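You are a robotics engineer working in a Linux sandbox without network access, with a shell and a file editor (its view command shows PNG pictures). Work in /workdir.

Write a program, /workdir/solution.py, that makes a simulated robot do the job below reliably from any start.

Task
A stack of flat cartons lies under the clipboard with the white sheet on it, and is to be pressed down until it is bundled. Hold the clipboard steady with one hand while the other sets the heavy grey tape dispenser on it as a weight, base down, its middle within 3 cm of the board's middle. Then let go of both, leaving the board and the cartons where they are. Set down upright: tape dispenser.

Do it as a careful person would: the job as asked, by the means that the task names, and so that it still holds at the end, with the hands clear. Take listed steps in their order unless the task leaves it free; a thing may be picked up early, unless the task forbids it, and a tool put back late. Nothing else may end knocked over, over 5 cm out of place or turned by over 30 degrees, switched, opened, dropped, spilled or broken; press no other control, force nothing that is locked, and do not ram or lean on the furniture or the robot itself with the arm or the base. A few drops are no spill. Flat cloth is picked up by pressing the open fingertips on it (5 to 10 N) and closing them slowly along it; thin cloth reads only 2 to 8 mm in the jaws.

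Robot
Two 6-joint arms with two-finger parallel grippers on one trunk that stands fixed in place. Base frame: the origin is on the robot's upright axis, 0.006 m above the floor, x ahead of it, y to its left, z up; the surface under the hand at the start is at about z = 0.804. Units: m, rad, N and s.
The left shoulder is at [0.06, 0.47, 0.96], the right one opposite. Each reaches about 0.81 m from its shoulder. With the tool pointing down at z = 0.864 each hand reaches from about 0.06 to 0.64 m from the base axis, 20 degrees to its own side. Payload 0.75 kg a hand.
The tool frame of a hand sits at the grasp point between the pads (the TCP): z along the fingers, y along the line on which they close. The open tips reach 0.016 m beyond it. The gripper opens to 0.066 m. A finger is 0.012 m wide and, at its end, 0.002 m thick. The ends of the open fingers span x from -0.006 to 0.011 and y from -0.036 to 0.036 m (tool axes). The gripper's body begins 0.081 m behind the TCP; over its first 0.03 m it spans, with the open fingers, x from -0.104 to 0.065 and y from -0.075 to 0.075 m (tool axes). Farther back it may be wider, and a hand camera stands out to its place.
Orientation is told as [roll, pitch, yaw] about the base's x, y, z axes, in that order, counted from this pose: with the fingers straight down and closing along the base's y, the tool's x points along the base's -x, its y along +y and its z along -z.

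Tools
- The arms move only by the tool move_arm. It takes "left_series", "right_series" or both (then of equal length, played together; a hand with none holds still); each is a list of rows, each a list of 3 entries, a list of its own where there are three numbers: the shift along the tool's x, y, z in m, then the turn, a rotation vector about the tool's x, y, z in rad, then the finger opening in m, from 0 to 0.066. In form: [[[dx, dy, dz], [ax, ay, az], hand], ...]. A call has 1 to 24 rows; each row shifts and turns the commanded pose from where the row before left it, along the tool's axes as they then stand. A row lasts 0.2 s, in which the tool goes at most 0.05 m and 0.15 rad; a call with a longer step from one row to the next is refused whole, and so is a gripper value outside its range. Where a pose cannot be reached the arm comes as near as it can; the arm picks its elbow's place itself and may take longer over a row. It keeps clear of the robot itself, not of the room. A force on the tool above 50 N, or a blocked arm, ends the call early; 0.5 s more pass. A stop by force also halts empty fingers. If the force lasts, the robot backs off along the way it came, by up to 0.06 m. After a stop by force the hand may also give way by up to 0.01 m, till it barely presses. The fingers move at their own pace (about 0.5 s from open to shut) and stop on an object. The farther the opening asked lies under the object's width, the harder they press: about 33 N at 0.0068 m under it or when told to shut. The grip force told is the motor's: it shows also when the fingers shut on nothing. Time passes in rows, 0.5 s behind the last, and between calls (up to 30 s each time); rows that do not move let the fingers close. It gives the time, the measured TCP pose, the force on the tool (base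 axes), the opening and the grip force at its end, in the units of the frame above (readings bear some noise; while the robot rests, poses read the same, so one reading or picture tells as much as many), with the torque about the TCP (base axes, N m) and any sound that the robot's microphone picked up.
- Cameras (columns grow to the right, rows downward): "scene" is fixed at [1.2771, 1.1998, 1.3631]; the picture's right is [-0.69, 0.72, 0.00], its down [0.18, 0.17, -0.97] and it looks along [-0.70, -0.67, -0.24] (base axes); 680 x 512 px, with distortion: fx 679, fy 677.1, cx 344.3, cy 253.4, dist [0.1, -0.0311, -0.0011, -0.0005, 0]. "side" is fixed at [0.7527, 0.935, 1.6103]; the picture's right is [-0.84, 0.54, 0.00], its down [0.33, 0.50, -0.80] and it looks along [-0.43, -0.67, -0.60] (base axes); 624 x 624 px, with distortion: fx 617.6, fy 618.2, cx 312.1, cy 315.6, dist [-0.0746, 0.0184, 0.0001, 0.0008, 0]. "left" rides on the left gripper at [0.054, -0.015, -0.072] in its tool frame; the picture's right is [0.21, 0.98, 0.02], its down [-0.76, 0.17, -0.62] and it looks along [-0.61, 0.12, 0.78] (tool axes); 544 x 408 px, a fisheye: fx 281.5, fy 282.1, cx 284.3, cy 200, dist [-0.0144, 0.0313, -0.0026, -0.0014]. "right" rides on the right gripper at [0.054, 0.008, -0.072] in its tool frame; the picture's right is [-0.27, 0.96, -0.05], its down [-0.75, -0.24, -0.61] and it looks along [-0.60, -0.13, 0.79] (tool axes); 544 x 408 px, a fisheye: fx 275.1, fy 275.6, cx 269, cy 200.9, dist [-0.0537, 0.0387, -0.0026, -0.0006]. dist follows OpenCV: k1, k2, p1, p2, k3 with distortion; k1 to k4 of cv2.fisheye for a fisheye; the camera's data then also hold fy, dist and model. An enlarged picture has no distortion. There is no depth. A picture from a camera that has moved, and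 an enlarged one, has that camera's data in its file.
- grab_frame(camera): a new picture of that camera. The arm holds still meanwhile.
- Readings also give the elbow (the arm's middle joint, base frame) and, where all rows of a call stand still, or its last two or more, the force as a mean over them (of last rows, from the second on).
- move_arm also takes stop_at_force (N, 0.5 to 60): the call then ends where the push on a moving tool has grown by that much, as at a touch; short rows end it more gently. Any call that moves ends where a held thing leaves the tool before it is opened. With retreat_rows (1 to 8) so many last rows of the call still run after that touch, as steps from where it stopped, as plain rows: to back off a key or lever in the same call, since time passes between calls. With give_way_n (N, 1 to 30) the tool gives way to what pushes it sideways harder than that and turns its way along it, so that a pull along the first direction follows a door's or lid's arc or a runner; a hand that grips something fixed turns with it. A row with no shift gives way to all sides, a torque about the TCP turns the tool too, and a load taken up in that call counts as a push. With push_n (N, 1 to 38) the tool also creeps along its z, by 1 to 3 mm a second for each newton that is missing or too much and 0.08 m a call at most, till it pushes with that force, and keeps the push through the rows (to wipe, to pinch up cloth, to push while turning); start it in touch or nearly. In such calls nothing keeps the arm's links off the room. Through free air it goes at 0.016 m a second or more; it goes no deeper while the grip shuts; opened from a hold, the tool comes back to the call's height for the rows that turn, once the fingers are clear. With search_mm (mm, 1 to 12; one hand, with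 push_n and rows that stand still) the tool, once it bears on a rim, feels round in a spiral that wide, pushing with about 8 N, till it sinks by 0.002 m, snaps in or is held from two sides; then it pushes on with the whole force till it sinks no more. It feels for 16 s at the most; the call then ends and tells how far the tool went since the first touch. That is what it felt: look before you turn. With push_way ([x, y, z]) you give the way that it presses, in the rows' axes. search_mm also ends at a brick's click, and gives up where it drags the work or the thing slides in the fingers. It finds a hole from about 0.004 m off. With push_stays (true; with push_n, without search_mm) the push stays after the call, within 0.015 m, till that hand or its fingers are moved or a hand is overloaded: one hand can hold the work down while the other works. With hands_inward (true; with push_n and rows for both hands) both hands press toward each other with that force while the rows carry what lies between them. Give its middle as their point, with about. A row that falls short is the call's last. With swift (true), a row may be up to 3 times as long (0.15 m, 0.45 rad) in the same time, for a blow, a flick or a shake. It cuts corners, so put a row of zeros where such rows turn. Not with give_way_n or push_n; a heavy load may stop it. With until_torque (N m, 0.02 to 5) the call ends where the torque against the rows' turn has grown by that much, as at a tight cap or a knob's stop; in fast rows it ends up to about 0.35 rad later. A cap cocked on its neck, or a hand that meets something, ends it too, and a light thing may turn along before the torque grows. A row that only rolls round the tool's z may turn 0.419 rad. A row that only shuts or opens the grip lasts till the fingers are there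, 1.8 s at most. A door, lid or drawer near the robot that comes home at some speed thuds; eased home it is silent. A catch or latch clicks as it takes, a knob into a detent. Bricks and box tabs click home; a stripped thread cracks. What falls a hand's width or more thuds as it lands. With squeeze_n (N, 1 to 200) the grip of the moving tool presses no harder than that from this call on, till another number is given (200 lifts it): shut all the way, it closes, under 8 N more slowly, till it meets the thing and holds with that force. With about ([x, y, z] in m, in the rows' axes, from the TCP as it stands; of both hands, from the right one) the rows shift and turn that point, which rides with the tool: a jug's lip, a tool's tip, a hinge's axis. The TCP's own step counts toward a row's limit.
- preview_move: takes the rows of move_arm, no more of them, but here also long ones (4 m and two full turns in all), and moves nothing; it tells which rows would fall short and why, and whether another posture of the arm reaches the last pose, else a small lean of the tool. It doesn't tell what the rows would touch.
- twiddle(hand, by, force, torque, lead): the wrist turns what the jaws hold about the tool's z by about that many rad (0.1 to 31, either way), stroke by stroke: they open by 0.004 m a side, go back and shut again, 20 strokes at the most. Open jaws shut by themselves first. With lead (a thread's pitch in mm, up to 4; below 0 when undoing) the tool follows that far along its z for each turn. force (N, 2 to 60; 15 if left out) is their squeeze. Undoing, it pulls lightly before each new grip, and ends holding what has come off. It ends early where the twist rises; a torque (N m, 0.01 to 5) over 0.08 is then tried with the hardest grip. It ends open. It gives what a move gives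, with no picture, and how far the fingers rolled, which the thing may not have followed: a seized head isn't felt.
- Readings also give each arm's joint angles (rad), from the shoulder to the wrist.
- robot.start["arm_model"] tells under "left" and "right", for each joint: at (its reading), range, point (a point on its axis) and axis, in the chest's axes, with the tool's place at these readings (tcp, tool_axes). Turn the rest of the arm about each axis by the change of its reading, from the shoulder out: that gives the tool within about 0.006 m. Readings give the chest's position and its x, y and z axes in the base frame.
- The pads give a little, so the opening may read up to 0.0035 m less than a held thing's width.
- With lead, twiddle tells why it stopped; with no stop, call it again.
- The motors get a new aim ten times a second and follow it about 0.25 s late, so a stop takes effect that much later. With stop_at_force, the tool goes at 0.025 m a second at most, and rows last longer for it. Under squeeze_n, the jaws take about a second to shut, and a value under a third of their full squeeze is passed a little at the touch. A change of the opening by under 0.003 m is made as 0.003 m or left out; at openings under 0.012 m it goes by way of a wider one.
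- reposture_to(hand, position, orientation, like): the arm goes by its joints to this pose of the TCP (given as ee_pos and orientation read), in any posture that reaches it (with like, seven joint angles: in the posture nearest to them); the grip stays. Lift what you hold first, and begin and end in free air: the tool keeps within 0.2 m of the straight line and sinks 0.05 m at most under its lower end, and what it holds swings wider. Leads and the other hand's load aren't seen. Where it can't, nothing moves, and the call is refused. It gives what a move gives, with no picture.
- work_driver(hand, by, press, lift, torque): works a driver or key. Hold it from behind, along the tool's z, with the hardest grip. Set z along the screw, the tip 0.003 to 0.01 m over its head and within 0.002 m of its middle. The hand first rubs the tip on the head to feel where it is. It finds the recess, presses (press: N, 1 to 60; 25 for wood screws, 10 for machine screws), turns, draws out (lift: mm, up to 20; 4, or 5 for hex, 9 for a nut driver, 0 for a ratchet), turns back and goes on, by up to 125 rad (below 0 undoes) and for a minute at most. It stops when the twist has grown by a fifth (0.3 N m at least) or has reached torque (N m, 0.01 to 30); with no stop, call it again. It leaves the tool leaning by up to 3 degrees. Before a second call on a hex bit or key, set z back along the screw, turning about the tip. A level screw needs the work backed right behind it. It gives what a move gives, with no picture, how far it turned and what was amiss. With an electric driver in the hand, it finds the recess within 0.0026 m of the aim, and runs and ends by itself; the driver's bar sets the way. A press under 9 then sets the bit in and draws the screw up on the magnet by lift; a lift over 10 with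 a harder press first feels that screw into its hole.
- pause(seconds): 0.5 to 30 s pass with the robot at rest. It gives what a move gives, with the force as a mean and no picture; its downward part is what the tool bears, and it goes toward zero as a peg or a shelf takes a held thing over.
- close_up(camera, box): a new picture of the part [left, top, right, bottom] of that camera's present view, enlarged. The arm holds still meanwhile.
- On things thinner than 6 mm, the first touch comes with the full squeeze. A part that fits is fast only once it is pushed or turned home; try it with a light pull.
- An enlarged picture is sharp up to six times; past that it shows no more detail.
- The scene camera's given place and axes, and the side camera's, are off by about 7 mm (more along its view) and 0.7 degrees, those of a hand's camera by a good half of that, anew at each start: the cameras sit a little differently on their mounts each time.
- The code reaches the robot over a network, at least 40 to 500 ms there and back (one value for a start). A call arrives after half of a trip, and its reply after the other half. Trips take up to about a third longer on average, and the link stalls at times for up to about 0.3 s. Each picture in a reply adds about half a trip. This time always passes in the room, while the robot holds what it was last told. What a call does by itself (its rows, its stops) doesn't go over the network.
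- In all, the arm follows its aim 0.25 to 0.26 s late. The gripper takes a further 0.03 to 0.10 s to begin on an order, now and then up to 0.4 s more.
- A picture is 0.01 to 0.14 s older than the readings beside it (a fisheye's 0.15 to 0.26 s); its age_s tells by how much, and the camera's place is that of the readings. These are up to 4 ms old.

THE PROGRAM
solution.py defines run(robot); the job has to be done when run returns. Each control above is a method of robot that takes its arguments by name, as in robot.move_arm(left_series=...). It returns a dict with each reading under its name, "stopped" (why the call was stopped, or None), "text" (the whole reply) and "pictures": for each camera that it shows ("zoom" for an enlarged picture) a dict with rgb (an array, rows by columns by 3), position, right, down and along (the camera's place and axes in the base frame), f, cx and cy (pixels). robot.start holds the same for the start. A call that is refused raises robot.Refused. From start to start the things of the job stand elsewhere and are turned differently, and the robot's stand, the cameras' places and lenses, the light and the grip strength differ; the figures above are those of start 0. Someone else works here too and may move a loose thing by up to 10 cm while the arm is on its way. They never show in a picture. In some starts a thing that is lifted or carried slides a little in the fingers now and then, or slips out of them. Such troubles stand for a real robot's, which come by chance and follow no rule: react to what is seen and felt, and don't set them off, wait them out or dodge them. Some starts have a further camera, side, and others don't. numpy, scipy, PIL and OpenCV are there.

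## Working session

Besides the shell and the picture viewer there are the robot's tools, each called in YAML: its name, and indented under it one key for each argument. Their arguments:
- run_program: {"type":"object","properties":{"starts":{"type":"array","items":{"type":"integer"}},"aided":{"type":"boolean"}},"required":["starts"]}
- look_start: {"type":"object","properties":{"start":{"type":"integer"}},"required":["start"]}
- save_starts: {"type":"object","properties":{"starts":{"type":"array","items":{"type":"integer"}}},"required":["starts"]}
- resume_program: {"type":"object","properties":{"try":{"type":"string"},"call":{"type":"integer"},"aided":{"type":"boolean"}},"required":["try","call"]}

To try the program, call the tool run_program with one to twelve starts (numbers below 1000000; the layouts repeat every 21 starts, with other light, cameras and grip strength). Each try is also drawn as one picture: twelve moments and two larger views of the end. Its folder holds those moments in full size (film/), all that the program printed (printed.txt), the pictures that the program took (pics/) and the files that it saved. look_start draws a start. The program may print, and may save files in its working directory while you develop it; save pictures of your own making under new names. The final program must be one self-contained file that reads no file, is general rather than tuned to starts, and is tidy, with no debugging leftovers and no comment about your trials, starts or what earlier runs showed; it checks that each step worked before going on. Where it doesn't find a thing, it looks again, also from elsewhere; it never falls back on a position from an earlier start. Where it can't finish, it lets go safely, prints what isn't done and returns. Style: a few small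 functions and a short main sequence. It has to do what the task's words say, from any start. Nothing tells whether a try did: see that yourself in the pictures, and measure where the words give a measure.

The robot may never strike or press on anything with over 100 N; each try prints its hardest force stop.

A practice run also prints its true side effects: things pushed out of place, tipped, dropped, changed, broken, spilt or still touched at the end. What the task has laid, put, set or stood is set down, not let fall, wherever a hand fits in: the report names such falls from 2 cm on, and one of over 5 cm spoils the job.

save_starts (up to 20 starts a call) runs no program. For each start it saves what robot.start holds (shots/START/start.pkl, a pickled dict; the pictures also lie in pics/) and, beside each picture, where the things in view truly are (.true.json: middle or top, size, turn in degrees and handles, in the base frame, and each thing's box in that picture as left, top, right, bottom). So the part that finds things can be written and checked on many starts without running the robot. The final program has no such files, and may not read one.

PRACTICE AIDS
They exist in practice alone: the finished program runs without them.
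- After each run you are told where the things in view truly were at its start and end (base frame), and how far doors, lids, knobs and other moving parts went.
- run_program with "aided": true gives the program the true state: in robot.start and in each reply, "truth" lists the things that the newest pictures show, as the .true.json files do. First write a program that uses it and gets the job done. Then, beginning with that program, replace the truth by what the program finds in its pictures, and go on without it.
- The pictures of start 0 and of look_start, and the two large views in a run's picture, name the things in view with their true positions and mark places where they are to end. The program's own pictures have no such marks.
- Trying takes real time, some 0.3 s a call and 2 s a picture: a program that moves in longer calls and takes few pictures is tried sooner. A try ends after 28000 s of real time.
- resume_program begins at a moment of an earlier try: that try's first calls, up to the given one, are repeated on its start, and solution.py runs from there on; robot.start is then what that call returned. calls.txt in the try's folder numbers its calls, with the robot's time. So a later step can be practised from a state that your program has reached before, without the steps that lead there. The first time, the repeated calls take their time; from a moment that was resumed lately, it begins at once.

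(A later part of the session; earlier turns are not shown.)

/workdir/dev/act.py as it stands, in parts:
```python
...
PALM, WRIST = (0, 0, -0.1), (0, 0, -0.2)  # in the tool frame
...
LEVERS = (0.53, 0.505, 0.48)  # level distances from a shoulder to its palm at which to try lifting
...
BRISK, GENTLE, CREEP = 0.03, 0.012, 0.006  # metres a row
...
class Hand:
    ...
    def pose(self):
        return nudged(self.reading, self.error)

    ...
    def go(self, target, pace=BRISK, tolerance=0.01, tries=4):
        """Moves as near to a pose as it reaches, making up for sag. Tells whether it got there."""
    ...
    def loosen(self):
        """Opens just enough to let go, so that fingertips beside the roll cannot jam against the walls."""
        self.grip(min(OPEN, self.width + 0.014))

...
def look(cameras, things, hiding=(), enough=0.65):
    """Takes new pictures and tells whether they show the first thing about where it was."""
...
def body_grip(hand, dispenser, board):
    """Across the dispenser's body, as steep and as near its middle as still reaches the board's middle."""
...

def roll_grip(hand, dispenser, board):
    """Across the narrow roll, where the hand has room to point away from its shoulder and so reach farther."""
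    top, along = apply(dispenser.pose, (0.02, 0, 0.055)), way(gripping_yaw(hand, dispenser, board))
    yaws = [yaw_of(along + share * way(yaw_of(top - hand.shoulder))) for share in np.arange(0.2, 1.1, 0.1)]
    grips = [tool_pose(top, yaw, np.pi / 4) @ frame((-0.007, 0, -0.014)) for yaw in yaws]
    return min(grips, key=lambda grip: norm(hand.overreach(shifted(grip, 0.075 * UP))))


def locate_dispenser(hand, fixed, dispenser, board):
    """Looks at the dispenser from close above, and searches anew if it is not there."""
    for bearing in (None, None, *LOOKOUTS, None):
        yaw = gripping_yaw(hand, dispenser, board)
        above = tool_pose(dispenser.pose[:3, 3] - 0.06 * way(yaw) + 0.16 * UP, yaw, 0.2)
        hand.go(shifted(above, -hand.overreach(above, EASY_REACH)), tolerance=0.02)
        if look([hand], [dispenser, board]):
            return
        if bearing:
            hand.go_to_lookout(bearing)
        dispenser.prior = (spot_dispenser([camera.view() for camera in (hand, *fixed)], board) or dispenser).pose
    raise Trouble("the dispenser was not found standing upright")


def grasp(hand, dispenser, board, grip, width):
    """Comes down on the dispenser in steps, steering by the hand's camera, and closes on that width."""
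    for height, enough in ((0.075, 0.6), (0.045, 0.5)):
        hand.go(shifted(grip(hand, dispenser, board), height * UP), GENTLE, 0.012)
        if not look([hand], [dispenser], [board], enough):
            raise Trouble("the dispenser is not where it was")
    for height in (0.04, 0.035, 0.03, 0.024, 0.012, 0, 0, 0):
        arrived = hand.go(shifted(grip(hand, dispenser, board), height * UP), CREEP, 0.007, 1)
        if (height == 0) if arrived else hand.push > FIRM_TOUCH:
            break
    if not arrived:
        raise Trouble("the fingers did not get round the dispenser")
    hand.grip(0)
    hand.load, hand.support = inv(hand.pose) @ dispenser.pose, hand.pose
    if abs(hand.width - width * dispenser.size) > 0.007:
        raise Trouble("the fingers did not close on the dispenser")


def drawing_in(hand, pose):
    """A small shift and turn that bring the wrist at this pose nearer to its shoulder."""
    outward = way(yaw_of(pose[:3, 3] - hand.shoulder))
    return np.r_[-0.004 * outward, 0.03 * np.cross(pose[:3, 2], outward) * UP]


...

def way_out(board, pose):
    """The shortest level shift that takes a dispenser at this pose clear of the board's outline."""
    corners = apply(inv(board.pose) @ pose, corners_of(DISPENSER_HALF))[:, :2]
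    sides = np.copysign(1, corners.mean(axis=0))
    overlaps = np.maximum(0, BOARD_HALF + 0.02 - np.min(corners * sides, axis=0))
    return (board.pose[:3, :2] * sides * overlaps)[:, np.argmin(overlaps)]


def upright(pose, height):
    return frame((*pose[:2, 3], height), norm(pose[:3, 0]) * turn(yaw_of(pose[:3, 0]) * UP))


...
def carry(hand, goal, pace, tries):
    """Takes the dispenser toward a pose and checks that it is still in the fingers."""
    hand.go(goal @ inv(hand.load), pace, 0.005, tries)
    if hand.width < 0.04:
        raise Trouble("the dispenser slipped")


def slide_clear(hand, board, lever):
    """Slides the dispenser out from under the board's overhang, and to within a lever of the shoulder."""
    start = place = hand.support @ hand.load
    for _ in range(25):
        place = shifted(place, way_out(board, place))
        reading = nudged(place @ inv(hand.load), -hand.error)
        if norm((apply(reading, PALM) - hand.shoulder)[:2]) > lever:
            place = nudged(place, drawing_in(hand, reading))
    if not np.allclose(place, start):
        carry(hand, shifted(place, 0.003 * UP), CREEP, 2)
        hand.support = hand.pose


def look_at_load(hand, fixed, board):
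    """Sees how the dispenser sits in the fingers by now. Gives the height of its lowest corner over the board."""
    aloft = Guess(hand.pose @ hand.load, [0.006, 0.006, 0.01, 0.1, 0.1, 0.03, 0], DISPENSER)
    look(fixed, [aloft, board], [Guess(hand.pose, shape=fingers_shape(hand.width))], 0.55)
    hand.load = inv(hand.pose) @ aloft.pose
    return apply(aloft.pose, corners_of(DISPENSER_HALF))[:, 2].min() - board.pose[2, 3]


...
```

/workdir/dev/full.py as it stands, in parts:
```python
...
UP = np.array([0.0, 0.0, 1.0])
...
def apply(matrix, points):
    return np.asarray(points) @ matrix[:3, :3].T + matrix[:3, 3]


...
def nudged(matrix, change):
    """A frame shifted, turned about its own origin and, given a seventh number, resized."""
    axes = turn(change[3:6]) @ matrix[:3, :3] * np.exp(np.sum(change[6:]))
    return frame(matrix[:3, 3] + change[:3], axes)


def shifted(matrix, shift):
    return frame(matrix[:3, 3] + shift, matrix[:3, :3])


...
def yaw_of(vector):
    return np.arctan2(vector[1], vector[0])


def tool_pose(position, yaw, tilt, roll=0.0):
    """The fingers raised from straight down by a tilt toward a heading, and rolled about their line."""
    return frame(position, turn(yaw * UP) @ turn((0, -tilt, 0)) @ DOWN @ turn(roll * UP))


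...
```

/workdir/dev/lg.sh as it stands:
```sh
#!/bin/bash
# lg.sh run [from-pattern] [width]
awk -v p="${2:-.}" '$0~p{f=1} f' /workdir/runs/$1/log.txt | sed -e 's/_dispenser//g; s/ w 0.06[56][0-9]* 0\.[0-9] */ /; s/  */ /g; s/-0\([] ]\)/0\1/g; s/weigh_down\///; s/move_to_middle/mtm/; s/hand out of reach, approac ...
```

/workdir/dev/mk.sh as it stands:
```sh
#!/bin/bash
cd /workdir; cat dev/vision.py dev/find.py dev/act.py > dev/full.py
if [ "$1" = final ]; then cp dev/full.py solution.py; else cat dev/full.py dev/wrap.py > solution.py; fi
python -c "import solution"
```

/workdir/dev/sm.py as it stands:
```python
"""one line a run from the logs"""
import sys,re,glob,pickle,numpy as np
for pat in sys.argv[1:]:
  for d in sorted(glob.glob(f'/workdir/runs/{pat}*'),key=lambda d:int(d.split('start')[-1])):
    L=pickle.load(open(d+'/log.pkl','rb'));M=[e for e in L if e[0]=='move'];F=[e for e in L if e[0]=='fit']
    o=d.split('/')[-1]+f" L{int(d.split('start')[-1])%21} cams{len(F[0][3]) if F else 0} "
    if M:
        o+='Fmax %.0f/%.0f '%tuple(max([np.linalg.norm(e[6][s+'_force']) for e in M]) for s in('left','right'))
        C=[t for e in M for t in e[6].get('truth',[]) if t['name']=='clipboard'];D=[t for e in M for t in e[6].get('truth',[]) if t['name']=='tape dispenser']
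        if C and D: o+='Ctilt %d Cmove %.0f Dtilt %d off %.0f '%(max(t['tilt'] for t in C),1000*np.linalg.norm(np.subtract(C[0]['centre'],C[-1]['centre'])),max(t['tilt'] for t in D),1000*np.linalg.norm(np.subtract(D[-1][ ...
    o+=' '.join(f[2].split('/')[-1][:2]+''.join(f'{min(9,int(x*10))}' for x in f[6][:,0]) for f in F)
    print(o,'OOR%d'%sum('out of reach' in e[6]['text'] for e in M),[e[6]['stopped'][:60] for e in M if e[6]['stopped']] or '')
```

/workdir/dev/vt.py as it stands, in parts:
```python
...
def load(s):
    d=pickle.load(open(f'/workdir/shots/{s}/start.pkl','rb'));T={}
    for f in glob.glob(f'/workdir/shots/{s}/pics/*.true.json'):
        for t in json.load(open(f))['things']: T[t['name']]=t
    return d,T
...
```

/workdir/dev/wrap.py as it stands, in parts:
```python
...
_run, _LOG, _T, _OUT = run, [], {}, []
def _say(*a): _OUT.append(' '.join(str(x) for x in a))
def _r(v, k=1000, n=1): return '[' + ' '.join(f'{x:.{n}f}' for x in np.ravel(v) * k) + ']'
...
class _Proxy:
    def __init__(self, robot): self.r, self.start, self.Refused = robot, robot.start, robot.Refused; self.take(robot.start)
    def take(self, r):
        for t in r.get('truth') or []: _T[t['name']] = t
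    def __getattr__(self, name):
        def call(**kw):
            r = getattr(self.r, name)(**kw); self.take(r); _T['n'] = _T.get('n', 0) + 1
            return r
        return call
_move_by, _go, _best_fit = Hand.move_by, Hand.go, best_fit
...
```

```bash
cd /workdir && dev/lg.sh 016_start36 'pinch_board/grip' 250 | head -64
```

```text
13 36s r hold_board/pinch_board/grip by [0 0 0] at [412.9 -240.3 806.7] lag [-2 -1 -4] F [-2 -3 6] w 0.0038 16.8 C[525 -114 814] y174.0 t1
15 44s l locate by [214 127 -131] at [553.3 219.4 881.3] miss[-2.2 -1.7 3.2][7.7 -1.8 -0.4] lag [-2 -2 3] F [-28 12 -3] 
 FIT 16 locate [0.84 1.00] views [-8.1 2.1 -6.6][1.7 0.8 -0.1] things [543.0 156.5 718.1]y-105.2 t0.0 s0.968 [518.2 -111.8 810.9]y-95.3 t0.0 s0.968 
18 54s l draw_nearer/grasp by [-7 -79 -14] at [540.2 141.9 862.4] miss[1.8 -0.8 1.3][0.0 1.9 -3.4] lag [0 -3 4] F [6 -2 3] T[562 57 753] y-103.0 t0
 FIT 19 draw_nearer/grasp [0.48] views [-2.3 4.7 -3.5][1.6 -1.0 0.0] things [568.9 104.6 718.1]y-102.3 t0.0 s0.968 
20 59s l let_go by [0 0 100] at [539.9 143.7 938.8] miss[-0.3 1.8 -23.6][0.8 2.1 0.7] lag [-1 -1 -19] F [-5 1 -8] 
21 60s l let_go by [0 -2 24] at [540.4 142.3 961.2] miss[0.2 0.4 -1.2][-0.1 0.5 -0.4] lag [0 0 -20] F [2 -1 -6] 
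22 62s l let_go/grip by [0 0 0] at [540.4 142.3 961.4] lag [0 0 -20] F [3 0 -6] 
23 64s l locate by [9 76 -83] at [550.7 219.2 896.1] miss[1.1 1.3 18.0][-2.0 -3.7 -1.1] lag [1 1 -2] F [-6 3 -1] 
 FIT 24 locate [0.35 0.98] views [0.4 -0.8 -4.9][-0.4 0.2 -0.3] things [567.4 124.3 718.1]y-102.2 t0.0 s0.968 [518.2 -111.8 810.9]y-95.3 t0.0 s0.968 
28 74s l locate by [-32 -71 -18] at [517.1 148.8 883.9] miss[-1.9 0.4 5.8][-0.0 -1.0 0.1] lag [-1 1 4] F [-24 14 -2] 
 FIT 29 locate [0.90 0.97] views [1.1 -0.7 -2.2][-0.6 -0.5 -0.5] things [555.4 63.0 718.1]y-102.4 t0.0 s0.968 [518.2 -111.8 810.9]y-95.3 t0.0 s0.968 
31 83s l draw_nearer/grasp by [33 -99 -21] at [553.3 46.9 860.9] miss[1.8 -2.1 -0.2][0.2 2.1 -2.2] lag [1 -1 4] F [-27 13 1] 
 FIT 32 draw_nearer/grasp [0.79] views [-0.9 0.5 7.4][0.9 -0.9 0.1] things [565.4 57.9 718.1]y-102.7 t0.0 s0.968 
33 86s l draw_nearer/grasp by [9 -3 -37] at [562.4 42.0 841.7] miss[0.9 -2.0 10.6][-0.8 0.2 -0.1] lag [1 -3 14] F [-19 12 8] C[525 -114 813] y174.0 t0
 FIT 34 draw_nearer/grasp [0.86] views [-0.2 -0.5 -7.2][2.2 -1.4 0.1] things [568.1 64.0 718.1]y-103.7 t0.0 s0.968 
35 90s l draw_nearer/grasp by [1 9 -8] at [566.0 45.3 832.4] miss[2.5 -4.8 6.3][-1.4 -0.9 -0.2] lag [4 -8 20] F [24 -12 8] C[525 -114 813] y174.0 t1
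36 92s l draw_nearer/grasp by [-2 5 -11] at [566.1 49.0 831.2] miss[2.6 -1.1 10.1][-1.0 -0.8 0.1] lag [7 -9 31] F [1 -1 14] 
37 95s l let_go by [0 0 100] at [556.6 58.6 877.2] miss[-9.5 9.6 -54.0][3.9 3.2 0.4] lag [-3 1 -23] F [-7 3 -7] C[525 -114 814] y174.0 t0
38 98s l let_go by [9 -10 54] at [568.6 48.5 931.0] miss[2.5 -0.5 -0.2][0.1 0.1 -0.5] lag [0 0 -24] F [1 0 -6] 
39 99s l let_go/grip by [0 0 0] at [568.6 48.5 931.1] lag [0 0 -24] F [6 -3 -5] 
40 102s l locate by [-50 107 -53] at [518.8 154.5 886.2] miss[0.5 -0.6 8.2][-0.3 -2.2 1.4] lag [0 0 -15] F [26 -14 -1] 
 FIT 41 locate [0.91 0.96] views [-2.2 -2.8 -0.5][-2.6 2.0 0.3] things [553.2 60.5 718.1]y-102.1 t0.0 s0.968 [518.2 -111.8 810.9]y-95.3 t0.0 s0.968 
43 110s l draw_nearer/grasp by [33 -105 -25] at [548.9 48.0 879.2] miss[-0.5 1.4 18.1][-0.3 0.1 -1.8] lag [-1 1 3] F [-19 10 2] 
44 111s l draw_nearer/grasp by [1 -1 -18] at [552.1 45.3 865.6] miss[2.7 -1.3 4.5][-0.9 -0.6 -0.1] lag [2 0 7] F [10 -3 4] 
 FIT 45 draw_nearer/grasp [0.81] views [-0.8 -0.6 -6.0][0.5 -2.0 0.1] things [561.6 67.1 718.1]y-103.4 t0.0 s0.968 
46 114s l draw_nearer/grasp by [6 9 -28] at [553.5 50.3 828.2] miss[-4.0 -2.9 -2.9][0.6 0.3 0.6] lag [-2 -3 4] F [-29 14 5] 
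 FIT 47 draw_nearer/grasp [0.78] views [-0.2 -0.2 -0.6][0.6 -1.3 0.0] things [564.0 69.5 718.1]y-103.4 t0.0 s0.968 
48 118s l draw_nearer/grasp by [6 6 -1] at [560.8 56.2 823.6] miss[1.2 0.6 -2.5][-0.2 0.0 -0.5] lag [-1 -2 2] F [14 -6 2] C[526 -114 813] y174.0 t0
49 119s l draw_nearer/grasp by [-1 -1 -2] at [561.9 57.2 821.0] miss[2.3 1.6 -0.1][-0.6 0.4 0.6] lag [2 -1 2] F [25 -9 2] 
50 120s l draw_nearer/grasp by [-2 -2 -5] at [562.4 57.1 820.8] miss[2.8 1.5 4.7][-0.5 0.2 0.7] lag [5 1 6] F [8 0 5] C[526 -115 813] y174.0 t0
51 122s l draw_nearer/grasp by [-3 -1 -11] at [563.1 56.6 820.1] miss[3.5 1.0 10.0][-0.6 -0.7 0.4] lag [8 2 16] F [-2 6 10] C[526 -115 813] y174.0 t1
52 124s l draw_nearer/grasp by [-4 -1 -22] at [564.9 55.6 819.2] miss[5.3 -0.0 21.1][-0.9 -1.5 0.2] lag [13 2 37] F [-18 16 20] C[527 -116 813] y173.0 t1
53 127s l let_go by [0 0 100] at [549.1 55.8 856.1] miss[-15.8 0.2 -63.1][3.9 3.3 -0.9] lag [-2 2 -26] F [4 -2 -9] C[528 -116 814] y173.0 t0
54 130s l let_go by [16 0 63] at [565.4 52.9 921.1] miss[0.5 -2.7 1.9][-0.3 0.2 -1.2] lag [-2 -1 -24] F [-8 2 -8] C[527 -116 814] y174.0 t0
55 131s l let_go/grip by [0 0 0] at [565.4 52.9 921.2] lag [-2 -1 -24] F [-8 3 -8] 
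56 134s l locate by [-54 109 -43] at [513.8 163.0 886.1] miss[2.9 1.4 8.1][-0.6 -3.2 2.6] lag [1 1 -16] F [20 -11 -3] 
 FIT 57 locate [0.91 0.96] views [-3.7 3.4 5.5][-1.3 3.6 0.6] things [549.4 63.7 718.1]y-101.3 t0.0 s0.968 [518.2 -111.8 810.9]y-95.3 t0.0 s0.968 
59 142s l draw_nearer/grasp by [36 -117 -31] at [545.8 49.9 879.2] miss[-0.0 0.2 18.0][-0.3 -0.2 -1.7] lag [1 1 2] F [-19 9 1] 
60 143s l draw_nearer/grasp by [0 0 -18] at [546.8 48.0 866.2] miss[1.0 -1.7 5.0][-0.6 -0.5 -0.2] lag [2 -1 7] F [8 -3 4] 
 FIT 61 draw_nearer/grasp [0.81] views [-0.7 0.2 10.0][1.8 -0.2 0.1] things [557.5 61.8 718.1]y-101.5 t0.0 s0.968 
62 147s l draw_nearer/grasp by [8 0 -45] at [552.6 43.0 842.4] miss[-1.2 -4.8 11.3][-0.8 0.5 0.6] lag [1 -6 19] F [-14 6 11] C[527 -116 813] y173.0 t0
63 148s l draw_nearer/grasp by [1 5 -11] at [556.7 45.2 841.2] miss[2.9 -2.6 10.1][-1.0 -0.2 0.5] lag [3 -8 29] F [-20 9 15] C[527 -116 813] y173.0 t1
 FIT 64 draw_nearer/grasp [0.87] views [-0.2 0.0 -8.6][-0.4 -1.9 0.0] things [560.1 61.5 718.1]y-101.8 t0.0 s0.968 
65 152s l draw_nearer/grasp by [0 2 -7] at [560.2 47.0 830.5] miss[4.2 -0.5 4.3][-1.1 -1.0 -0.2] lag [8 -9 33] F [23 -10 14] C[528 -115 813] y173.0 t1
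66 153s l draw_nearer/grasp by [-4 0 -9] at [559.9 47.4 830.0] miss[3.9 -0.1 8.8][-0.9 -1.1 0.5] lag [12 -9 42] F [15 -7 17] C[527 -115 813] y173.0 t1
67 157s l let_go by [-1 0 100] at [545.7 57.7 862.4] miss[-14.2 10.3 -67.6][5.2 3.8 -0.1] lag [-2 1 -26] F [4 -2 -8] C[526 -114 814] y174.0 t0
68 160s l let_go by [14 -10 68] at [559.6 45.4 934.5] miss[-0.3 -2.0 4.5][-0.2 0.3 -1.1] lag [-2 -1 -21] F [13 -7 -3] 
69 161s l let_go/grip by [0 0 0] at [559.6 45.4 934.5] lag [-2 -1 -21] F [12 -6 -4] 
70 164s l locate by [-52 109 -56] at [509.9 155.5 883.3] miss[2.2 1.1 5.2][-0.4 -2.7 1.8] lag [0 0 -16] F [25 -13 -2] 
 FIT 71 locate [0.90 0.96] views [4.1 -3.3 -0.2][-1.1 1.8 -0.8] things [552.3 60.3 718.1]y-102.0 t0.0 s0.968 [518.2 -111.8 810.9]y-95.3 t0.0 s0.968 
73 172s l draw_nearer/grasp by [35 -106 -22] at [547.3 47.1 878.2] miss[-1.3 0.8 17.1][-0.2 0.8 -2.1] lag [-1 1 1] F [-28 14 1] 
74 174s l draw_nearer/grasp by [1 -1 -17] at [551.8 45.0 866.7] miss[3.2 -1.3 5.6][-0.7 -0.8 -0.3] lag [2 -1 7] F [8 -3 6] 
 FIT 75 draw_nearer/grasp [0.80] views [-0.7 0.3 7.2][1.4 0.3 0.1] things [560.2 57.5 718.1]y-102.9 t0.0 s0.968 
76 177s l draw_nearer/grasp by [5 -2 -43] at [553.5 39.9 841.1] miss[-2.8 -3.6 10.0][-0.5 0.4 0.9] lag [0 -4 17] F [-21 11 11] C[526 -114 813] y174.0 t0
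 FIT 77 draw_nearer/grasp [0.81] views [-0.4 0.3 -5.3][-2.3 -2.2 -0.0] things [564.5 54.5 718.1]y-101.9 t0.0 s0.968 
78 182s l draw_nearer/grasp by [7 0 -10] at [561.6 39.4 833.7] miss[1.2 -1.2 7.6][-1.1 -0.7 -0.3] lag [1 -5 24] F [-23 14 14] C[526 -114 813] y174.0 t1
79 185s l let_go by [-6 3 100] at [552.2 48.2 885.3] miss[-9.4 8.8 -48.4][3.0 2.1 0.5] lag [-3 0 -24] F [13 -7 -6] C[526 -114 814] y174.0 t0
80 187s l let_go by [4 -6 48] at [558.1 42.2 932.1] miss[-3.5 2.8 -1.6][0.2 0.6 -0.5] lag [-1 0 -26] F [-2 0 -6] 
81 188s l let_go/grip by [0 0 0] at [558.1 42.2 932.1] lag [-1 0 -26] F [-1 -1 -7] 
82 192s l locate by [-51 109 -54] at [507.5 151.2 887.2] miss[0.6 -0.3 9.1][-0.7 -3.4 1.7] lag [0 0 -17] F [24 -14 -2] 
 FIT 83 locate [0.89 0.97] views [2.4 -1.3 -1.2][0.8 1.9 -0.1] things [552.9 59.8 718.1]y-102.0 t0.0 s0.968 [518.2 -111.8 810.9]y-95.3 t0.0 s0.968 
85 200s l draw_nearer/grasp by [39 -104 -25] at [546.4 46.6 880.5] miss[-2.8 0.8 19.4][-0.1 0.9 -2.5] lag [-3 1 3] F [-24 12 3] 
86 202s l draw_nearer/grasp by [3 -1 -19] at [552.2 45.8 861.2] miss[3.0 0.0 0.1][-0.8 -0.8 -0.2] lag [0 1 3] F [11 -5 3] 
```

```bash
cd /workdir && dev/lg.sh 016_start38 'pinch_board/grip' 250 | head -52
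```

```text
14 34s r hold_board/pinch_board/grip by [0 0 0] at [436.5 -205.5 894.3] lag [-2 0 -5] F [-4 -2 4] w 0.0045 14.1 C[539 -61 898] y-177.0 t0
16 42s l locate by [220 -485 -133] at [545.9 241.3 954.1] miss[0.4 4.5 -2.8][1.2 0.1 0.3] lag [0 4 -3] F [-23 9 -5] 
 FIT 17 locate [0.91 0.98] views [-6.4 9.8 5.8][-2.2 0.2 -2.6] things [580.7 163.7 796.9]y-103.1 t0.0 s1.050 [530.4 -53.3 897.7]y-87.5 t0.0 s1.050 
19 52s l mtm/grasp by [44 -77 -61] at [582.6 172.6 897.6] miss[-0.6 -1.9 -1.6][0.9 1.0 -1.0] lag [0 3 -4] F [-19 6 2] T[653 137 831] y-96.0 t0
 FIT 20 mtm/grasp [0.88] views [-5.2 1.4 5.0][0.6 -0.9 -0.5] things [638.4 147.6 796.9]y-98.5 t0.0 s1.050 
21 56s l mtm/grasp by [21 -2 -31] at [598.1 170.0 882.9] miss[-42.2 9.5 11.4][-1.3 0.0 -0.8] lag [0 1 7] F [-24 8 10] w 0.0647 0.2 T[655 137 833] y-96.0 t3
 FIT 22 mtm/grasp [0.76] views [-0.4 0.3 -3.7][-0.5 -4.5 0.0] things [643.1 143.8 796.9]y-98.9 t0.0 s1.050 
23 60s l mtm/grasp by [-10 2 -13] at [594.2 170.1 878.5] miss[-50.9 13.5 12.0][-1.3 -2.1 0.5] lag [6 -1 19] F [-23 7 12] T[653 137 831] y-96.0 t0
24 64s l let_go by [-14 4 100] at [575.1 177.7 926.6] miss[-19.1 7.6 -51.9][2.9 5.0 0.8] lag [1 3 -33] F [11 -3 -8] 
25 66s l let_go by [5 -4 52] at [580.8 172.8 978.2] miss[-13.4 2.7 -0.3][0.2 -0.0 0.0] lag [1 2 -33] F [0 0 -8] 
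26 68s l let_go/grip by [0 0 0] at [580.9 172.7 978.5] lag [2 2 -33] F [1 0 -7] 
27 71s l locate by [-58 81 -22] at [523.8 253.1 967.4] miss[1.3 -0.9 10.5][-1.0 -3.2 0.8] lag [3 1 -23] F [24 -10 1] 
 FIT 28 locate [0.90 0.98] views [6.4 -2.6 -1.8][-0.1 5.6 0.3] things [648.3 143.7 796.9]y-96.4 t0.0 s1.050 [530.4 -53.3 897.7]y-87.5 t0.0 s1.050 
30 82s l draw_nearer/grasp by [114 -123 -21] at [642.3 129.6 961.0] miss[-1.5 2.2 16.5][0.1 0.7 0.6] lag [1 3 -6] F [-28 12 -4] 
31 83s l draw_nearer/grasp by [2 -2 -17] at [644.9 127.4 947.3] miss[1.1 -0.0 2.8][0.0 -0.1 0.2] lag [2 3 -3] F [4 -1 5] 
 FIT 32 draw_nearer/grasp [0.87] views [0.3 -0.0 -1.0][-0.1 -0.9 0.0] things [645.2 144.2 796.9]y-97.3 t0.0 s1.050 
33 87s l draw_nearer/grasp by [-5 1 -32] at [639.1 126.1 915.1] miss[-1.4 -1.7 0.6][-0.5 -0.5 -0.1] lag [1 2 -3] F [3 -1 5] 
 FIT 34 draw_nearer/grasp [0.90] views [0.1 -0.0 0.8][0.1 0.1 -0.1] things [644.2 144.2 796.9]y-96.4 t0.0 s1.050 
35 90s l draw_nearer/grasp by [1 2 -6] at [639.2 126.8 910.6] miss[-0.6 -1.0 1.1][-0.2 0.2 -0.3] lag [0 1 -2] F [-22 10 1] C[539 -61 897] y-177.0 t0
36 91s l draw_nearer/grasp by [1 1 -6] at [640.8 126.3 908.6] miss[1.0 -1.5 4.1][-0.7 0.1 0.5] lag [1 -1 3] F [11 -4 10] C[540 -61 897] y-177.0 t1
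37 93s l draw_nearer/grasp by [-1 1 -9] at [641.3 126.4 907.4] miss[1.5 -1.4 7.9][-0.9 -0.1 0.6] lag [3 -2 11] F [16 -8 12] 
38 94s l draw_nearer/grasp by [-2 1 -14] at [642.2 126.3 905.7] miss[2.4 -1.5 12.2][-1.0 -0.5 0.5] lag [5 -3 23] F [19 -8 18] C[540 -61 897] y-177.0 t2
39 98s l let_go by [-12 5 100] at [625.8 136.4 944.9] miss[-16.4 10.1 -60.8][4.2 3.1 -1.4] lag [1 1 -38] F [7 -4 -7] C[535 -57 898] y-175.0 t1
40 101s l let_go by [5 -5 61] at [631.7 129.9 1004.5] miss[-10.5 3.6 -1.2][0.1 0.3 -0.1] lag [2 0 -39] F [4 -2 -8] 
41 102s l let_go/grip by [0 0 0] at [631.7 129.9 1004.6] lag [2 0 -39] F [4 -1 -8] 
42 106s l locate by [-88 117 -48] at [544.8 247.8 973.3] miss[1.0 0.8 16.4][-1.9 -1.4 -0.8] lag [3 1 -23] F [14 -5 -2] 
 FIT 43 locate [0.86 0.99] views [14.4 -6.8 0.6][0.3 0.4 -2.0] things [660.4 133.6 796.9]y-98.6 t0.0 s1.050 [530.4 -53.3 897.7]y-87.5 t0.0 s1.050 
45 116s l draw_nearer/grasp by [96 -124 -29] at [652.5 121.0 960.1] miss[-2.8 3.6 15.5][-0.4 1.1 -0.2] lag [0 4 -7] F [-26 11 -3] 
46 118s l draw_nearer/grasp by [3 -4 -16] at [656.8 116.8 949.5] miss[1.5 -0.6 4.9][-0.7 -0.3 -0.1] lag [2 3 -2] F [4 0 6] 
 FIT 47 draw_nearer/grasp [0.81] views [0.0 -0.3 -0.3][0.2 0.2 0.0] things [660.2 136.5 796.9]y-99.3 t0.0 s1.050 
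48 121s l draw_nearer/grasp by [-2 4 -35] at [654.1 118.4 913.7] miss[-0.9 -2.0 -0.8][0.4 -0.3 -0.1] lag [1 1 -3] F [2 0 6] 
 FIT 49 draw_nearer/grasp [0.94] views [0.1 -0.1 -0.4][-0.3 -0.3 -0.1] things [659.2 137.7 796.9]y-98.6 t0.0 s1.050 
50 124s l draw_nearer/grasp by [0 3 -4] at [653.9 119.9 909.7] miss[-0.4 -1.7 0.2][-0.1 0.2 0.0] lag [0 0 -3] F [8 -4 5] 
51 126s l draw_nearer/grasp by [0 2 -5] at [654.2 119.8 908.9] miss[-0.1 -1.8 4.4][-0.5 0.1 0.1] lag [0 -2 1] F [7 -4 8] 
52 127s l draw_nearer/grasp by [0 2 -9] at [655.1 119.9 905.7] miss[0.8 -1.7 6.2][-1.5 0.3 0.6] lag [1 -4 8] F [7 -4 10] C[535 -57 897] y-175.0 t2
53 129s l draw_nearer/grasp by [-1 2 -12] at [655.7 119.6 905.0] miss[1.4 -2.0 11.5][-1.2 -0.5 0.8] lag [2 -6 19] F [-5 1 14] C[536 -57 897] y-175.0 t2
54 133s l let_go by [-11 5 100] at [642.5 131.2 948.7] miss[-13.2 11.6 -56.3][4.4 2.4 -1.4] lag [0 1 -37] F [2 -2 -8] C[531 -54 899] y-173.0 t1
55 135s l let_go by [2 -7 56] at [647.4 124.3 1006.4] miss[-8.3 4.7 1.4][0.2 0.2 0.2] lag [3 1 -36] F [0 -2 -8] 
56 136s l let_go/grip by [0 0 0] at [647.4 124.3 1006.4] lag [3 1 -36] F [1 -1 -7] 
57 140s l locate by [-88 116 -49] at [559.8 239.5 969.2] miss[0.2 -1.1 12.2][-2.5 -2.2 -1.6] lag [3 0 -24] F [24 -10 1] 
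 FIT 58 locate [0.85 0.99] views [12.6 -4.4 0.4][0.1 0.0 -1.7] things [670.1 125.6 796.9]y-100.4 t0.0 s1.050 [530.4 -53.3 897.7]y-87.5 t0.0 s1.050 
60 151s l draw_nearer/grasp by [92 -126 -25] at [663.6 112.6 961.7] miss[-1.0 3.0 17.2][-0.3 1.8 -0.3] lag [2 3 -6] F [7 -3 5] 
61 152s l draw_nearer/grasp by [1 -3 -17] at [663.6 111.0 928.7] miss[-1.0 1.4 -15.8][0.3 1.3 0.2] lag [1 4 -22] F [21 -7 2] 
62 154s l draw_nearer/grasp by [1 -1 16] at [663.6 107.9 938.4] miss[-1.0 -1.7 -6.1][0.1 0.9 -0.2] lag [0 3 -28] F [10 -4 -2] 
 FIT 63 draw_nearer/grasp [0.95] views [-0.3 -0.7 -1.3][0.7 -0.0 0.0] things [673.0 133.7 796.9]y-100.8 t0.0 s1.050 
64 157s l draw_nearer/grasp by [4 11 -23] at [666.3 116.1 910.3] miss[-1.1 -1.6 -4.3][0.2 0.1 -0.5] lag [-1 1 -33] F [29 -13 -2] 
 FIT 65 draw_nearer/grasp [0.90] views [0.1 0.1 1.6][-0.2 0.1 0.0] things [672.5 132.8 796.9]y-100.8 t0.0 s1.050 
66 160s l draw_nearer/grasp by [0 1 -2] at [666.1 117.1 910.1] miss[-0.7 0.3 0.6][-0.2 0.2 -0.0] lag [-2 1 -32] F [29 -13 -2] C[531 -54 898] y-173.0 t1
67 161s l draw_nearer/grasp by [1 0 -6] at [667.3 117.3 910.6] miss[0.5 0.5 6.1][-0.2 -0.4 0.0] lag [-1 2 -26] F [13 -6 -2] C[531 -54 899] y-173.0 t1
68 163s l draw_nearer/grasp by [0 0 -11] at [669.1 117.3 908.3] miss[2.3 0.5 8.8][-1.1 -0.6 0.7] lag [1 2 -17] F [4 -1 1] C[531 -55 898] y-173.0 t1
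69 165s l draw_nearer/grasp by [-2 0 -15] at [668.8 116.8 907.8] miss[2.0 -0.0 14.3][-0.8 -0.9 0.7] lag [3 2 -3] F [2 1 5] C[531 -55 897] y-173.0 t2
70 167s l draw_nearer/grasp by [-2 0 -26] at [669.6 115.1 907.2] miss[2.8 -1.7 25.7][-1.3 -1.7 0.1] lag [6 1 23] F [-8 5 14] 
```

View /workdir/runs/016_start38/film.png

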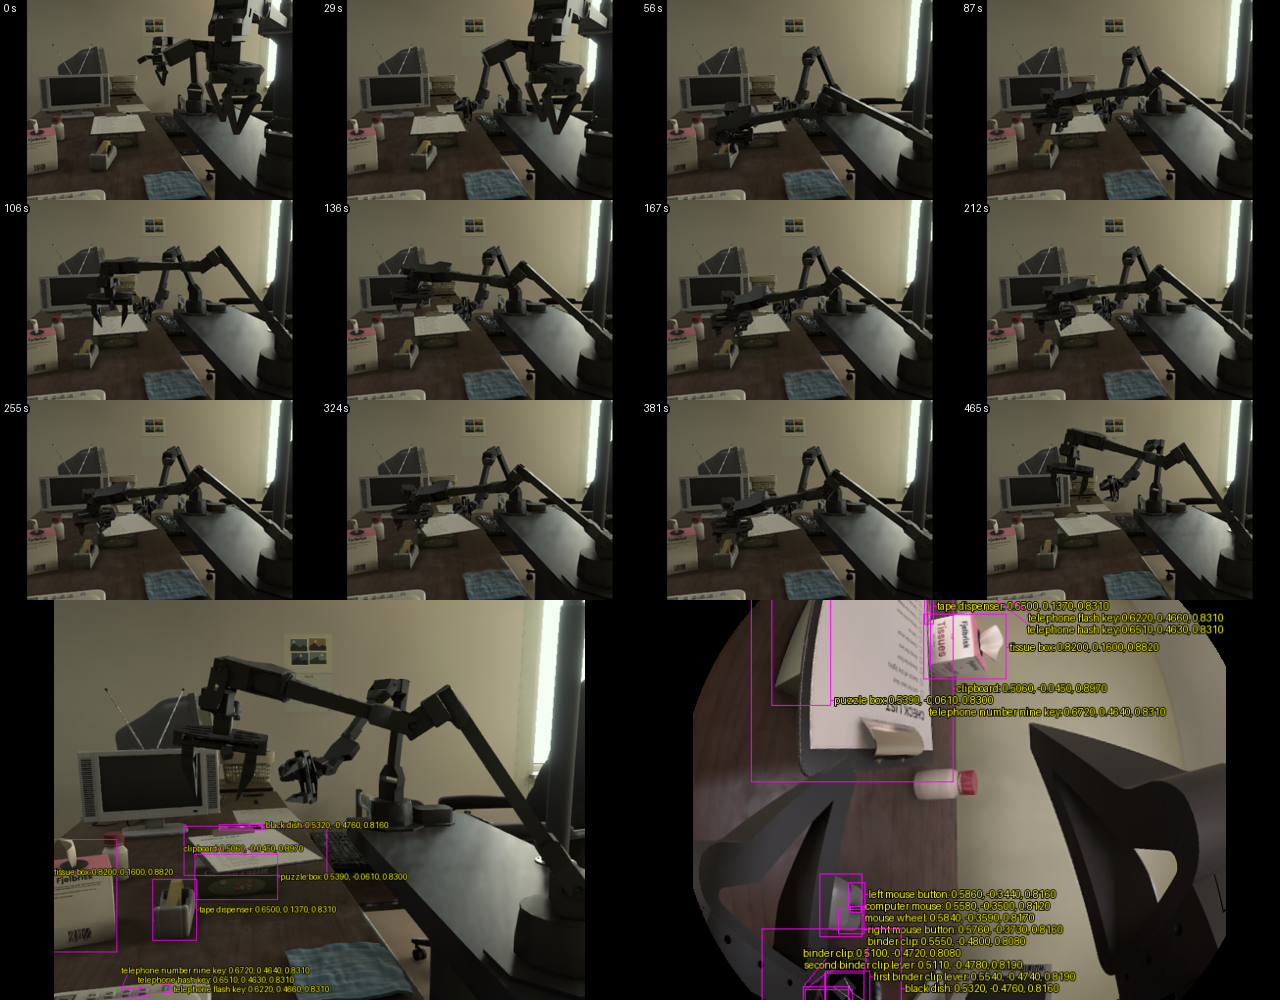

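```bash
cd /workdir && python - <<'E'
import glob,json,pickle,numpy as np
np.set_printoptions(precision=3,suppress=True,linewidth=200)
ys=[]
for s in range(40):
    T={}
    for f in glob.glob(f'shots/{s}/pics/*.true.json')+glob.glob(f'shots/{s}/*.true.json'):
        j=json.load(open(f))
        for t in (j if isinstance(j,list) else j.get('things',[])): T[t['name']]=t
    if 'tape dispenser' in T: ys.append(T['tape dispenser']['yaw'])
    if s==0: print({k:T[k]['size'] for k in ('puzzle box','clipboard','tape dispenser')})
print(ys)
print('no side:',[s for s in range(40) if not glob.glob(f'shots/{s}/pics/*side.png')])
n=0
for d in sorted(glob.glob('runs/*/log.pkl')):
    try: M=[e for e in pickle.load(open(d,'rb')) if e[0]=='move']
    except Exception as e: continue
    D=[]
    for e in M:
        if not isinstance(e[-1],dict): break
        if e[-1]['left_gripper_force']>5: break
        D+=[t for t in e[-1].get('truth',[]) if t['name']=='tape dispenser']
    if not D: continue
    n+=1
    l=open(d.replace('log.pkl','log.txt')).readline()
    try: p=np.array(l.split('T[')[1].split(']')[0].split(),float)/1000;y=float(l.split('y')[1].split()[0])
    except Exception: p=np.array(D[0]['centre']);y=D[0]['yaw']
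    m=np.array(D[-1]['centre'])-p
    if np.linalg.norm(m)>.01: print(d.split('/')[1],p,m,'%.3f'%np.linalg.norm(m),D[-1]['yaw']-y)
print(n)
E
python dev/sm.py 016 | cut -c1-200; dev/lg.sh 016_start41 'pinch_board/grip' 220 | head -16
```

```text
{'puzzle box': [0.183, 0.14, 0.076], 'clipboard': [0.246, 0.345, 0.019], 'tape dispenser': [0.162, 0.063, 0.078]}
[-105.0, -111.0, -98.0, -83.0, -85.0, -105.0, -91.0, -94.0, -106.0, -102.0, -86.0, -99.0, -104.0, -17.0, -88.0, -106.0, -91.0, -102.0, -73.0, -107.0, -87.0, -105.0, -111.0, -98.0, -83.0, -85.0, -105.0, -91.0, -94.0, -106.0, -102.0, -86.0, -99.0, -104.0, -17.0, -88.0, -106.0, -91.0, -102.0, -73.0]
no side: []
007_start3 [0.502 0.246 0.737] [-0.045 -0.085  0.   ] 0.096 -1.0
012_start15 [0.551 0.149 0.753] [-0.013 -0.076  0.   ] 0.077 2.0
012_start8 [0.473 0.126 0.735] [-0.068 -0.013  0.   ] 0.069 -3.0
013_start36 [0.551 0.149 0.753] [ 0.09  -0.032  0.   ] 0.096 14.0
015_start41 [0.577 0.188 0.833] [-0.021 -0.089  0.   ] 0.091 -1.0
016_start36 [0.551 0.149 0.753] [ 0.011 -0.092  0.   ] 0.093 3.0
016_start38 [0.587 0.156 0.831] [ 0.066 -0.019  0.   ] 0.069 6.0
016_start41 [0.577 0.188 0.833] [-0.052 -0.044  0.   ] 0.068 5.0
38
016_start21 L0 cams4 Fmax 48/18 Ctilt 0 Cmove 2 Dtilt 4 off 1 su9999 pi999 pi9 lo9 gr9 gr7 lo58 lo78 lo7 6 OOR0 
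016_start36 L15 cams4 Fmax 38/19 Ctilt 2 Cmove 13 Dtilt 0 off 168 su9999 pi999 pi9 lo8 gr4 lo3 lo9 gr7 gr8 lo9 gr8 gr7 lo9 gr8 gr8 lo8 gr7 gr8 lo8 gr8 gr8 lo8 gr8 gr8 lo9 gr7 gr7 lo8 gr7 gr7 lo8 gr7 g
016_start38 L17 cams4 Fmax 37/17 Ctilt 4 Cmove 37 Dtilt 3 off 232 su0999 pi999 pi9 lo9 gr8 gr7 lo8 gr8 gr8 lo8 gr8 gr9 lo8 gr9 gr8 lo8 gr8 gr9 lo8 gr9 gr9 lo8 gr9 gr9 lo8 gr9 gr9 lo8 gr9 gr9 lo7 gr9 g
016_start41 L20 cams4 Fmax 40/17 Ctilt 2 Cmove 1 Dtilt 9 off 9 su0999 pi999 pi9 lo8 gr6 gr6 lo9 gr8 gr8 lo88 lo78 lo7 gr8 gr8 lo8 7 OOR0 
14 41s r hold_board/pinch_board/grip by [0 0 0] at [460.8 -319.6 898.6] lag [-3 1 -5] F [-9 -1 5] w 0.0042 16.9 C[558 -168 900] y-178.0 t1
16 48s l locate by [213 -433 -92] at [563.0 261.0 956.5] miss[0.2 3.4 -3.9][1.4 -0.0 0.3] lag [0 3 -4] F [-23 9 -6] C[558 -168 900] y-179.0 t1
 FIT 17 locate [0.89 1.00] views [-0.4 2.7 4.0][3.0 -1.8 -3.1] things [578.7 191.2 800.4]y-87.1 t0.0 s1.054 [557.8 -168.4 901.5]y-88.4 t0.0 s1.054 
19 61s l mtm/grasp by [15 -58 -54] at [577.1 203.8 907.6] miss[-0.8 -2.4 1.2][-0.0 1.4 -2.9] lag [-1 1 -3] F [-3 0 3] T[529 147 833] y-82.0 t0
 FIT 20 mtm/grasp [0.66] views [4.0 3.0 3.0][-2.4 -3.8 0.1] things [533.9 157.6 800.4]y-85.1 t0.0 s1.054 
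21 66s l mtm/grasp by [-48 -34 -34] at [536.3 180.7 859.2] miss[3.7 8.2 -17.2][-0.3 0.8 1.1] lag [3 9 -20] F [20 -4 -8] 
22 68s l mtm/grasp by [-4 -8 17] at [531.2 174.2 870.0] miss[-1.4 1.7 -6.4][0.7 0.9 0.5] lag [2 11 -26] F [12 0 -10] T[523 144 834] y-82.0 t3
 FIT 23 mtm/grasp [0.65] views [0.0 0.1 -9.0][1.2 4.9 -0.2] things [534.2 155.9 800.4]y-81.6 t0.0 s1.054 
24 74s l mtm/grasp by [1 -4 10] at [529.2 163.6 875.4] miss[-2.8 -7.1 4.0][-0.5 -0.5 -1.7] lag [-1 4 -22] F [16 -4 -7] T[525 144 833] y-82.0 t0
25 76s l mtm/grasp by [3 7 -9] at [531.5 168.4 871.0] miss[-0.5 -2.3 4.6][-0.2 -0.6 -0.0] lag [-2 1 -18] F [13 -4 -6] 
26 78s l mtm/grasp by [0 2 -10] at [532.4 171.1 870.1] miss[0.4 0.4 8.7][-0.3 -0.8 0.2] lag [-1 2 -9] F [-4 2 0] 
27 79s l mtm/grasp by [0 0 -15] at [531.0 171.4 859.7] miss[-1.0 0.7 4.3][0.1 -0.4 -0.1] lag [-2 3 -5] F [-13 2 6] 
28 82s l mtm/grasp by [1 -1 -16] at [538.1 172.4 856.0] miss[6.1 1.7 12.6][-0.9 -1.4 0.4] lag [4 4 8] F [-15 7 13] T[532 145 837] y-82.0 t9 C[558 -168 900] y-179.0 t2
29 85s l let_go by [0 0 100] at [531.9 172.1 922.5] miss[-6.2 -0.3 -33.5][1.6 3.3 0.2] lag [-2 4 -26] F [1 0 -8] T[525 144 833] y-82.0 t0
30 88s l let_go by [6 0 33] at [537.6 169.1 955.1] miss[-0.5 -3.3 -0.9][0.0 0.4 -0.6] lag [-3 1 -26] F [0 -1 -8] 
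31 89s l let_go/grip by [0 0 0] at [537.8 169.1 955.4] lag [-2 1 -26] F [-1 0 -7] 
```

```bash
cd /workdir && python - <<'E'
s=open('dev/act.py').read()
def rep(a,b):
    global s
    assert s.count(a)==1,a
    s=s.replace(a,b)
def cut(a,b,new):
    global s
    i=s.index(a); j=s.index(b); s=s[:i]+new+s[j:]
cut('def roll_grip','def locate_dispenser','''def cutter_grip(hand, dispenser, board):
    """On the cutter's post from the near side, where the hand points outward and so reaches farther."""
    side = np.sign(dispenser.pose[:3, 1] @ (hand.shoulder - dispenser.pose[:3, 3]))
    post = apply(dispenser.pose, (-0.064, 0.025 * side, 0.054))
    return tool_pose(post, yaw_of(-side * dispenser.pose[:3, 1]), np.pi / 4)


''')
rep('''        hand.go(shifted(grip(hand, dispenser, board), height * UP), GENTLE, 0.012)
        if not look([hand], [dispenser], [board], enough):
''','''        expected = dispenser.pose[:3, 3]
        hand.go(shifted(grip(hand, dispenser, board), height * UP), GENTLE, 0.012)
        if not look([hand], [dispenser], [board], enough) or norm(dispenser.pose[:3, 3] - expected) > 0.03:
''')
cut('def drawing_in','def way_out','')
cut('def slide_clear','def look_at_load','''def lifting_place(hand, board, place, tool, lever):
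    """Where to slide a dispenser, out from under the board's overhang and to within a lever of the shoulder."""
    grip = inv(place) @ tool
    for _ in range(25):
        place = shifted(place, way_out(board, place))
        reading = nudged(place @ grip, -hand.error)
        arm = (apply(reading, PALM) - hand.shoulder) * (1, 1, 0)
        if norm(arm) > lever:
            place = nudged(place, np.r_[-0.004 * arm, 0.03 * np.cross(reading[:3, 2], arm) * UP] / norm(arm))
    return place


def draw_nearer(hand, dispenser, board):
    """Slides a dispenser that stands too far off for a grip on its body toward the robot."""
    grasp(hand, dispenser, board, cutter_grip, 0.018)
    place = lifting_place(hand, board, dispenser.pose, body_grip(hand, dispenser, board), LEVERS[0])
    hand.support = place @ inv(hand.load)
    hand.go(hand.support, CREEP, tries=1)
    hand.loosen()


''')
rep('''        slide_clear(hand, board, lever)
        aloft = upright(hand.support @ hand.load, board.pose[2, 3] + height)
''','''        place = lifting_place(hand, board, hand.support @ hand.load, hand.support, lever)
        if not np.allclose(place, hand.support @ hand.load):
            carry(hand, shifted(place, 0.003 * UP), CREEP, 2)
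            hand.support = hand.pose
        aloft = upright(place, board.pose[2, 3] + height)
''')
open('dev/act.py','w').write(s)
E
dev/mk.sh; tail -2 runs/016_start36/calls.txt | cut -c1-150;  tail -2 runs/016_start38/calls.txt | cut -c1-150
```

```text
162 362.4 s move_arm
163 363.4 s move_arm
205 463.7 s move_arm
206 464.8 s move_arm
```

resume_program:
  try: "016_start36"
  call: 163
  aided: true

```text
start 36: the program crashed; ended at 363 s after 0 calls; force stops 0; side effects: none; picture: runs/017_start36/film.png
truly, at the start (base frame, m): tape dispenser middle [0.551, 0.149, 0.753], turned -106.0 degrees; clipboard middle [0.525, -0.114, 0.814], turned 174.0 degrees; puzzle box middle [0.525, -0.114, 0.752], turned 174.0 degrees; left mouse button middle [0.51, -0.356, 0.738], slid to -0.0 (shut 0.0, open 0.001); computer mouse middle [0.488, -0.37, 0.735], turned -90.0 degrees; mouse wheel middle [0.514, -0.37, 0.74], turned to 0.0 degrees (shut 0.0, open 360.0); blue screen cloth middle [0.428, 0.319, 0.722], its own corners [[0.511, 0.388, 0.722], [0.363, 0.401, 0.721], [0.35, 0.255, 0.721], [0.496, 0.241, 0.721]], 100% lying open; right mouse button middle [0.511, -0.384, 0.739], slid to -0.0 (shut 0.0, open 0.001); second binder clip lever middle [0.443, -0.49, 0.741], turned to -0.0 degrees (shut 0.0, open 38.0); binder clip middle [0.443, -0.484, 0.731], turned 0.0 degrees; black dish middle [0.462, -0.491, 0.739], turned 174.0 degrees; first binder clip lever middle [0.482, -0.492, 0.741], turned to -0.0 degrees (shut 0.0, open 38.0); red jar lid middle [0.711, 0.242, 0.813], turned -116.0 degrees; top desk drawer middle [0.513, 0.045, 0.591], slid to 0.0 (shut 0.0, open 0.367)
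truly, at the end (base frame, m): tape dispenser middle [0.562, 0.057, 0.753], turned -103.0 degrees; clipboard middle [0.516, -0.105, 0.814], turned 179.0 degrees; computer mouse middle [0.488, -0.37, 0.735], turned -90.0 degrees; left mouse button middle [0.51, -0.356, 0.738], slid to -0.0 (shut 0.0, open 0.001); mouse wheel middle [0.514, -0.37, 0.74], turned to 0.0 degrees (shut 0.0, open 360.0); right mouse button middle [0.511, -0.384, 0.739], slid to -0.0 (shut 0.0, open 0.001); red jar lid middle [0.711, 0.242, 0.813], turned -116.0 degrees; puzzle box middle [0.519, -0.109, 0.752], turned 176.0 degrees; second binder clip lever middle [0.443, -0.49, 0.741], turned to -0.0 degrees (shut 0.0, open 38.0); black dish middle [0.462, -0.491, 0.739], turned 174.0 degrees; first binder clip lever middle [0.482, -0.492, 0.741], turned to -0.0 degrees (shut 0.0, open 38.0); binder clip middle [0.483, -0.498, 0.731], turned -178.0 degrees; white jar middle [0.711, 0.242, 0.769], turned -116.0 degrees; blue screen cloth middle [0.428, 0.319, 0.722], its own corners [[0.511, 0.388, 0.722], [0.363, 0.401, 0.721], [0.35, 0.255, 0.721], [0.496, 0.241, 0.721]], 100% lying open; telephone flash key middle [0.672, 0.355, 0.753], slid to -0.0 (shut 0.0, open 0.002); keyboard tick key middle [0.181, -0.411, 0.654], slid to -0.0 (shut 0.0, open 0.003)
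truly, parts that move: left mouse button slides from 0 (shut) to 1 (open) mm: -0 at the start, -0 to -0 on the way, -0 at the end; mouse wheel turns from 0 (shut) to 360 (open) degrees: 0 at the start, 0 to 0 on the way, 0 at the end; right mouse button slides from 0 (shut) to 1 (open) mm: -0 at the start, -0 to -0 on the way, -0 at the end; second binder clip lever turns from 0 (shut) to 38 (open) degrees: -0 at the start, -0 to -0 on the way, -0 at the end; first binder clip lever turns from 0 (shut) to 38 (open) degrees: -0 at the start, -0 to -0 on the way, -0 at the end; top desk drawer slides from 0 (shut) to 367 (open) mm: 0 at the start, 0 to 0 on the way, 0 at the end; keyboard esc key slides from 0 (shut) to 3 (open) mm: -0 at the start, -0 to -0 on the way, -0 at the end; keyboard tick key slides from 0 (shut) to 3 (open) mm: -0 at the start, -0 to -0 on the way, -0 at the end
Traceback (most recent call last):
  File "solution.py", line 894, in run
    _run(p)
    ~~~~^^^
  File "solution.py", line 819, in run
    hands = [Hand(robot, name) for name in ("left", "right")]
             ~~~~^^^^^^^^^^^^^
  File "solution.py", line 433, in __init__
    picture = robot.start["pictures"][name]
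              ~~~~~~~~~~~~~~~~~~~~~~~^^^^^^
KeyError: 'left'
```

```bash
cd /workdir && python - <<'E'
s=open('dev/wrap.py').read()
a="    def __init__(self, robot): self.r, self.start, self.Refused = robot, robot.start, robot.Refused; self.take(robot.start)\n"
assert a in s
s=s.replace(a,'''    def __init__(self, robot):
        self.r, self.start, self.Refused = robot, dict(robot.start), robot.Refused; self.take(robot.start)
        self.start['pictures'] = dict(self.start.get('pictures') or {})
        if 'left' not in self.start['pictures'] or 'right' not in self.start['pictures']:
            for c in ('left', 'right', 'scene', 'side'):
                r = robot.grab_frame(camera=c); self.take(r); self.start['pictures'][c] = r['pictures'][c]
        if _NO_SIDE: self.start['pictures'].pop('side', None)
''').replace("def _say(","_NO_SIDE = False\ndef _say(",1)
open('dev/wrap.py','w').write(s)
E
dev/mk.sh
```

```text
(no output)
```

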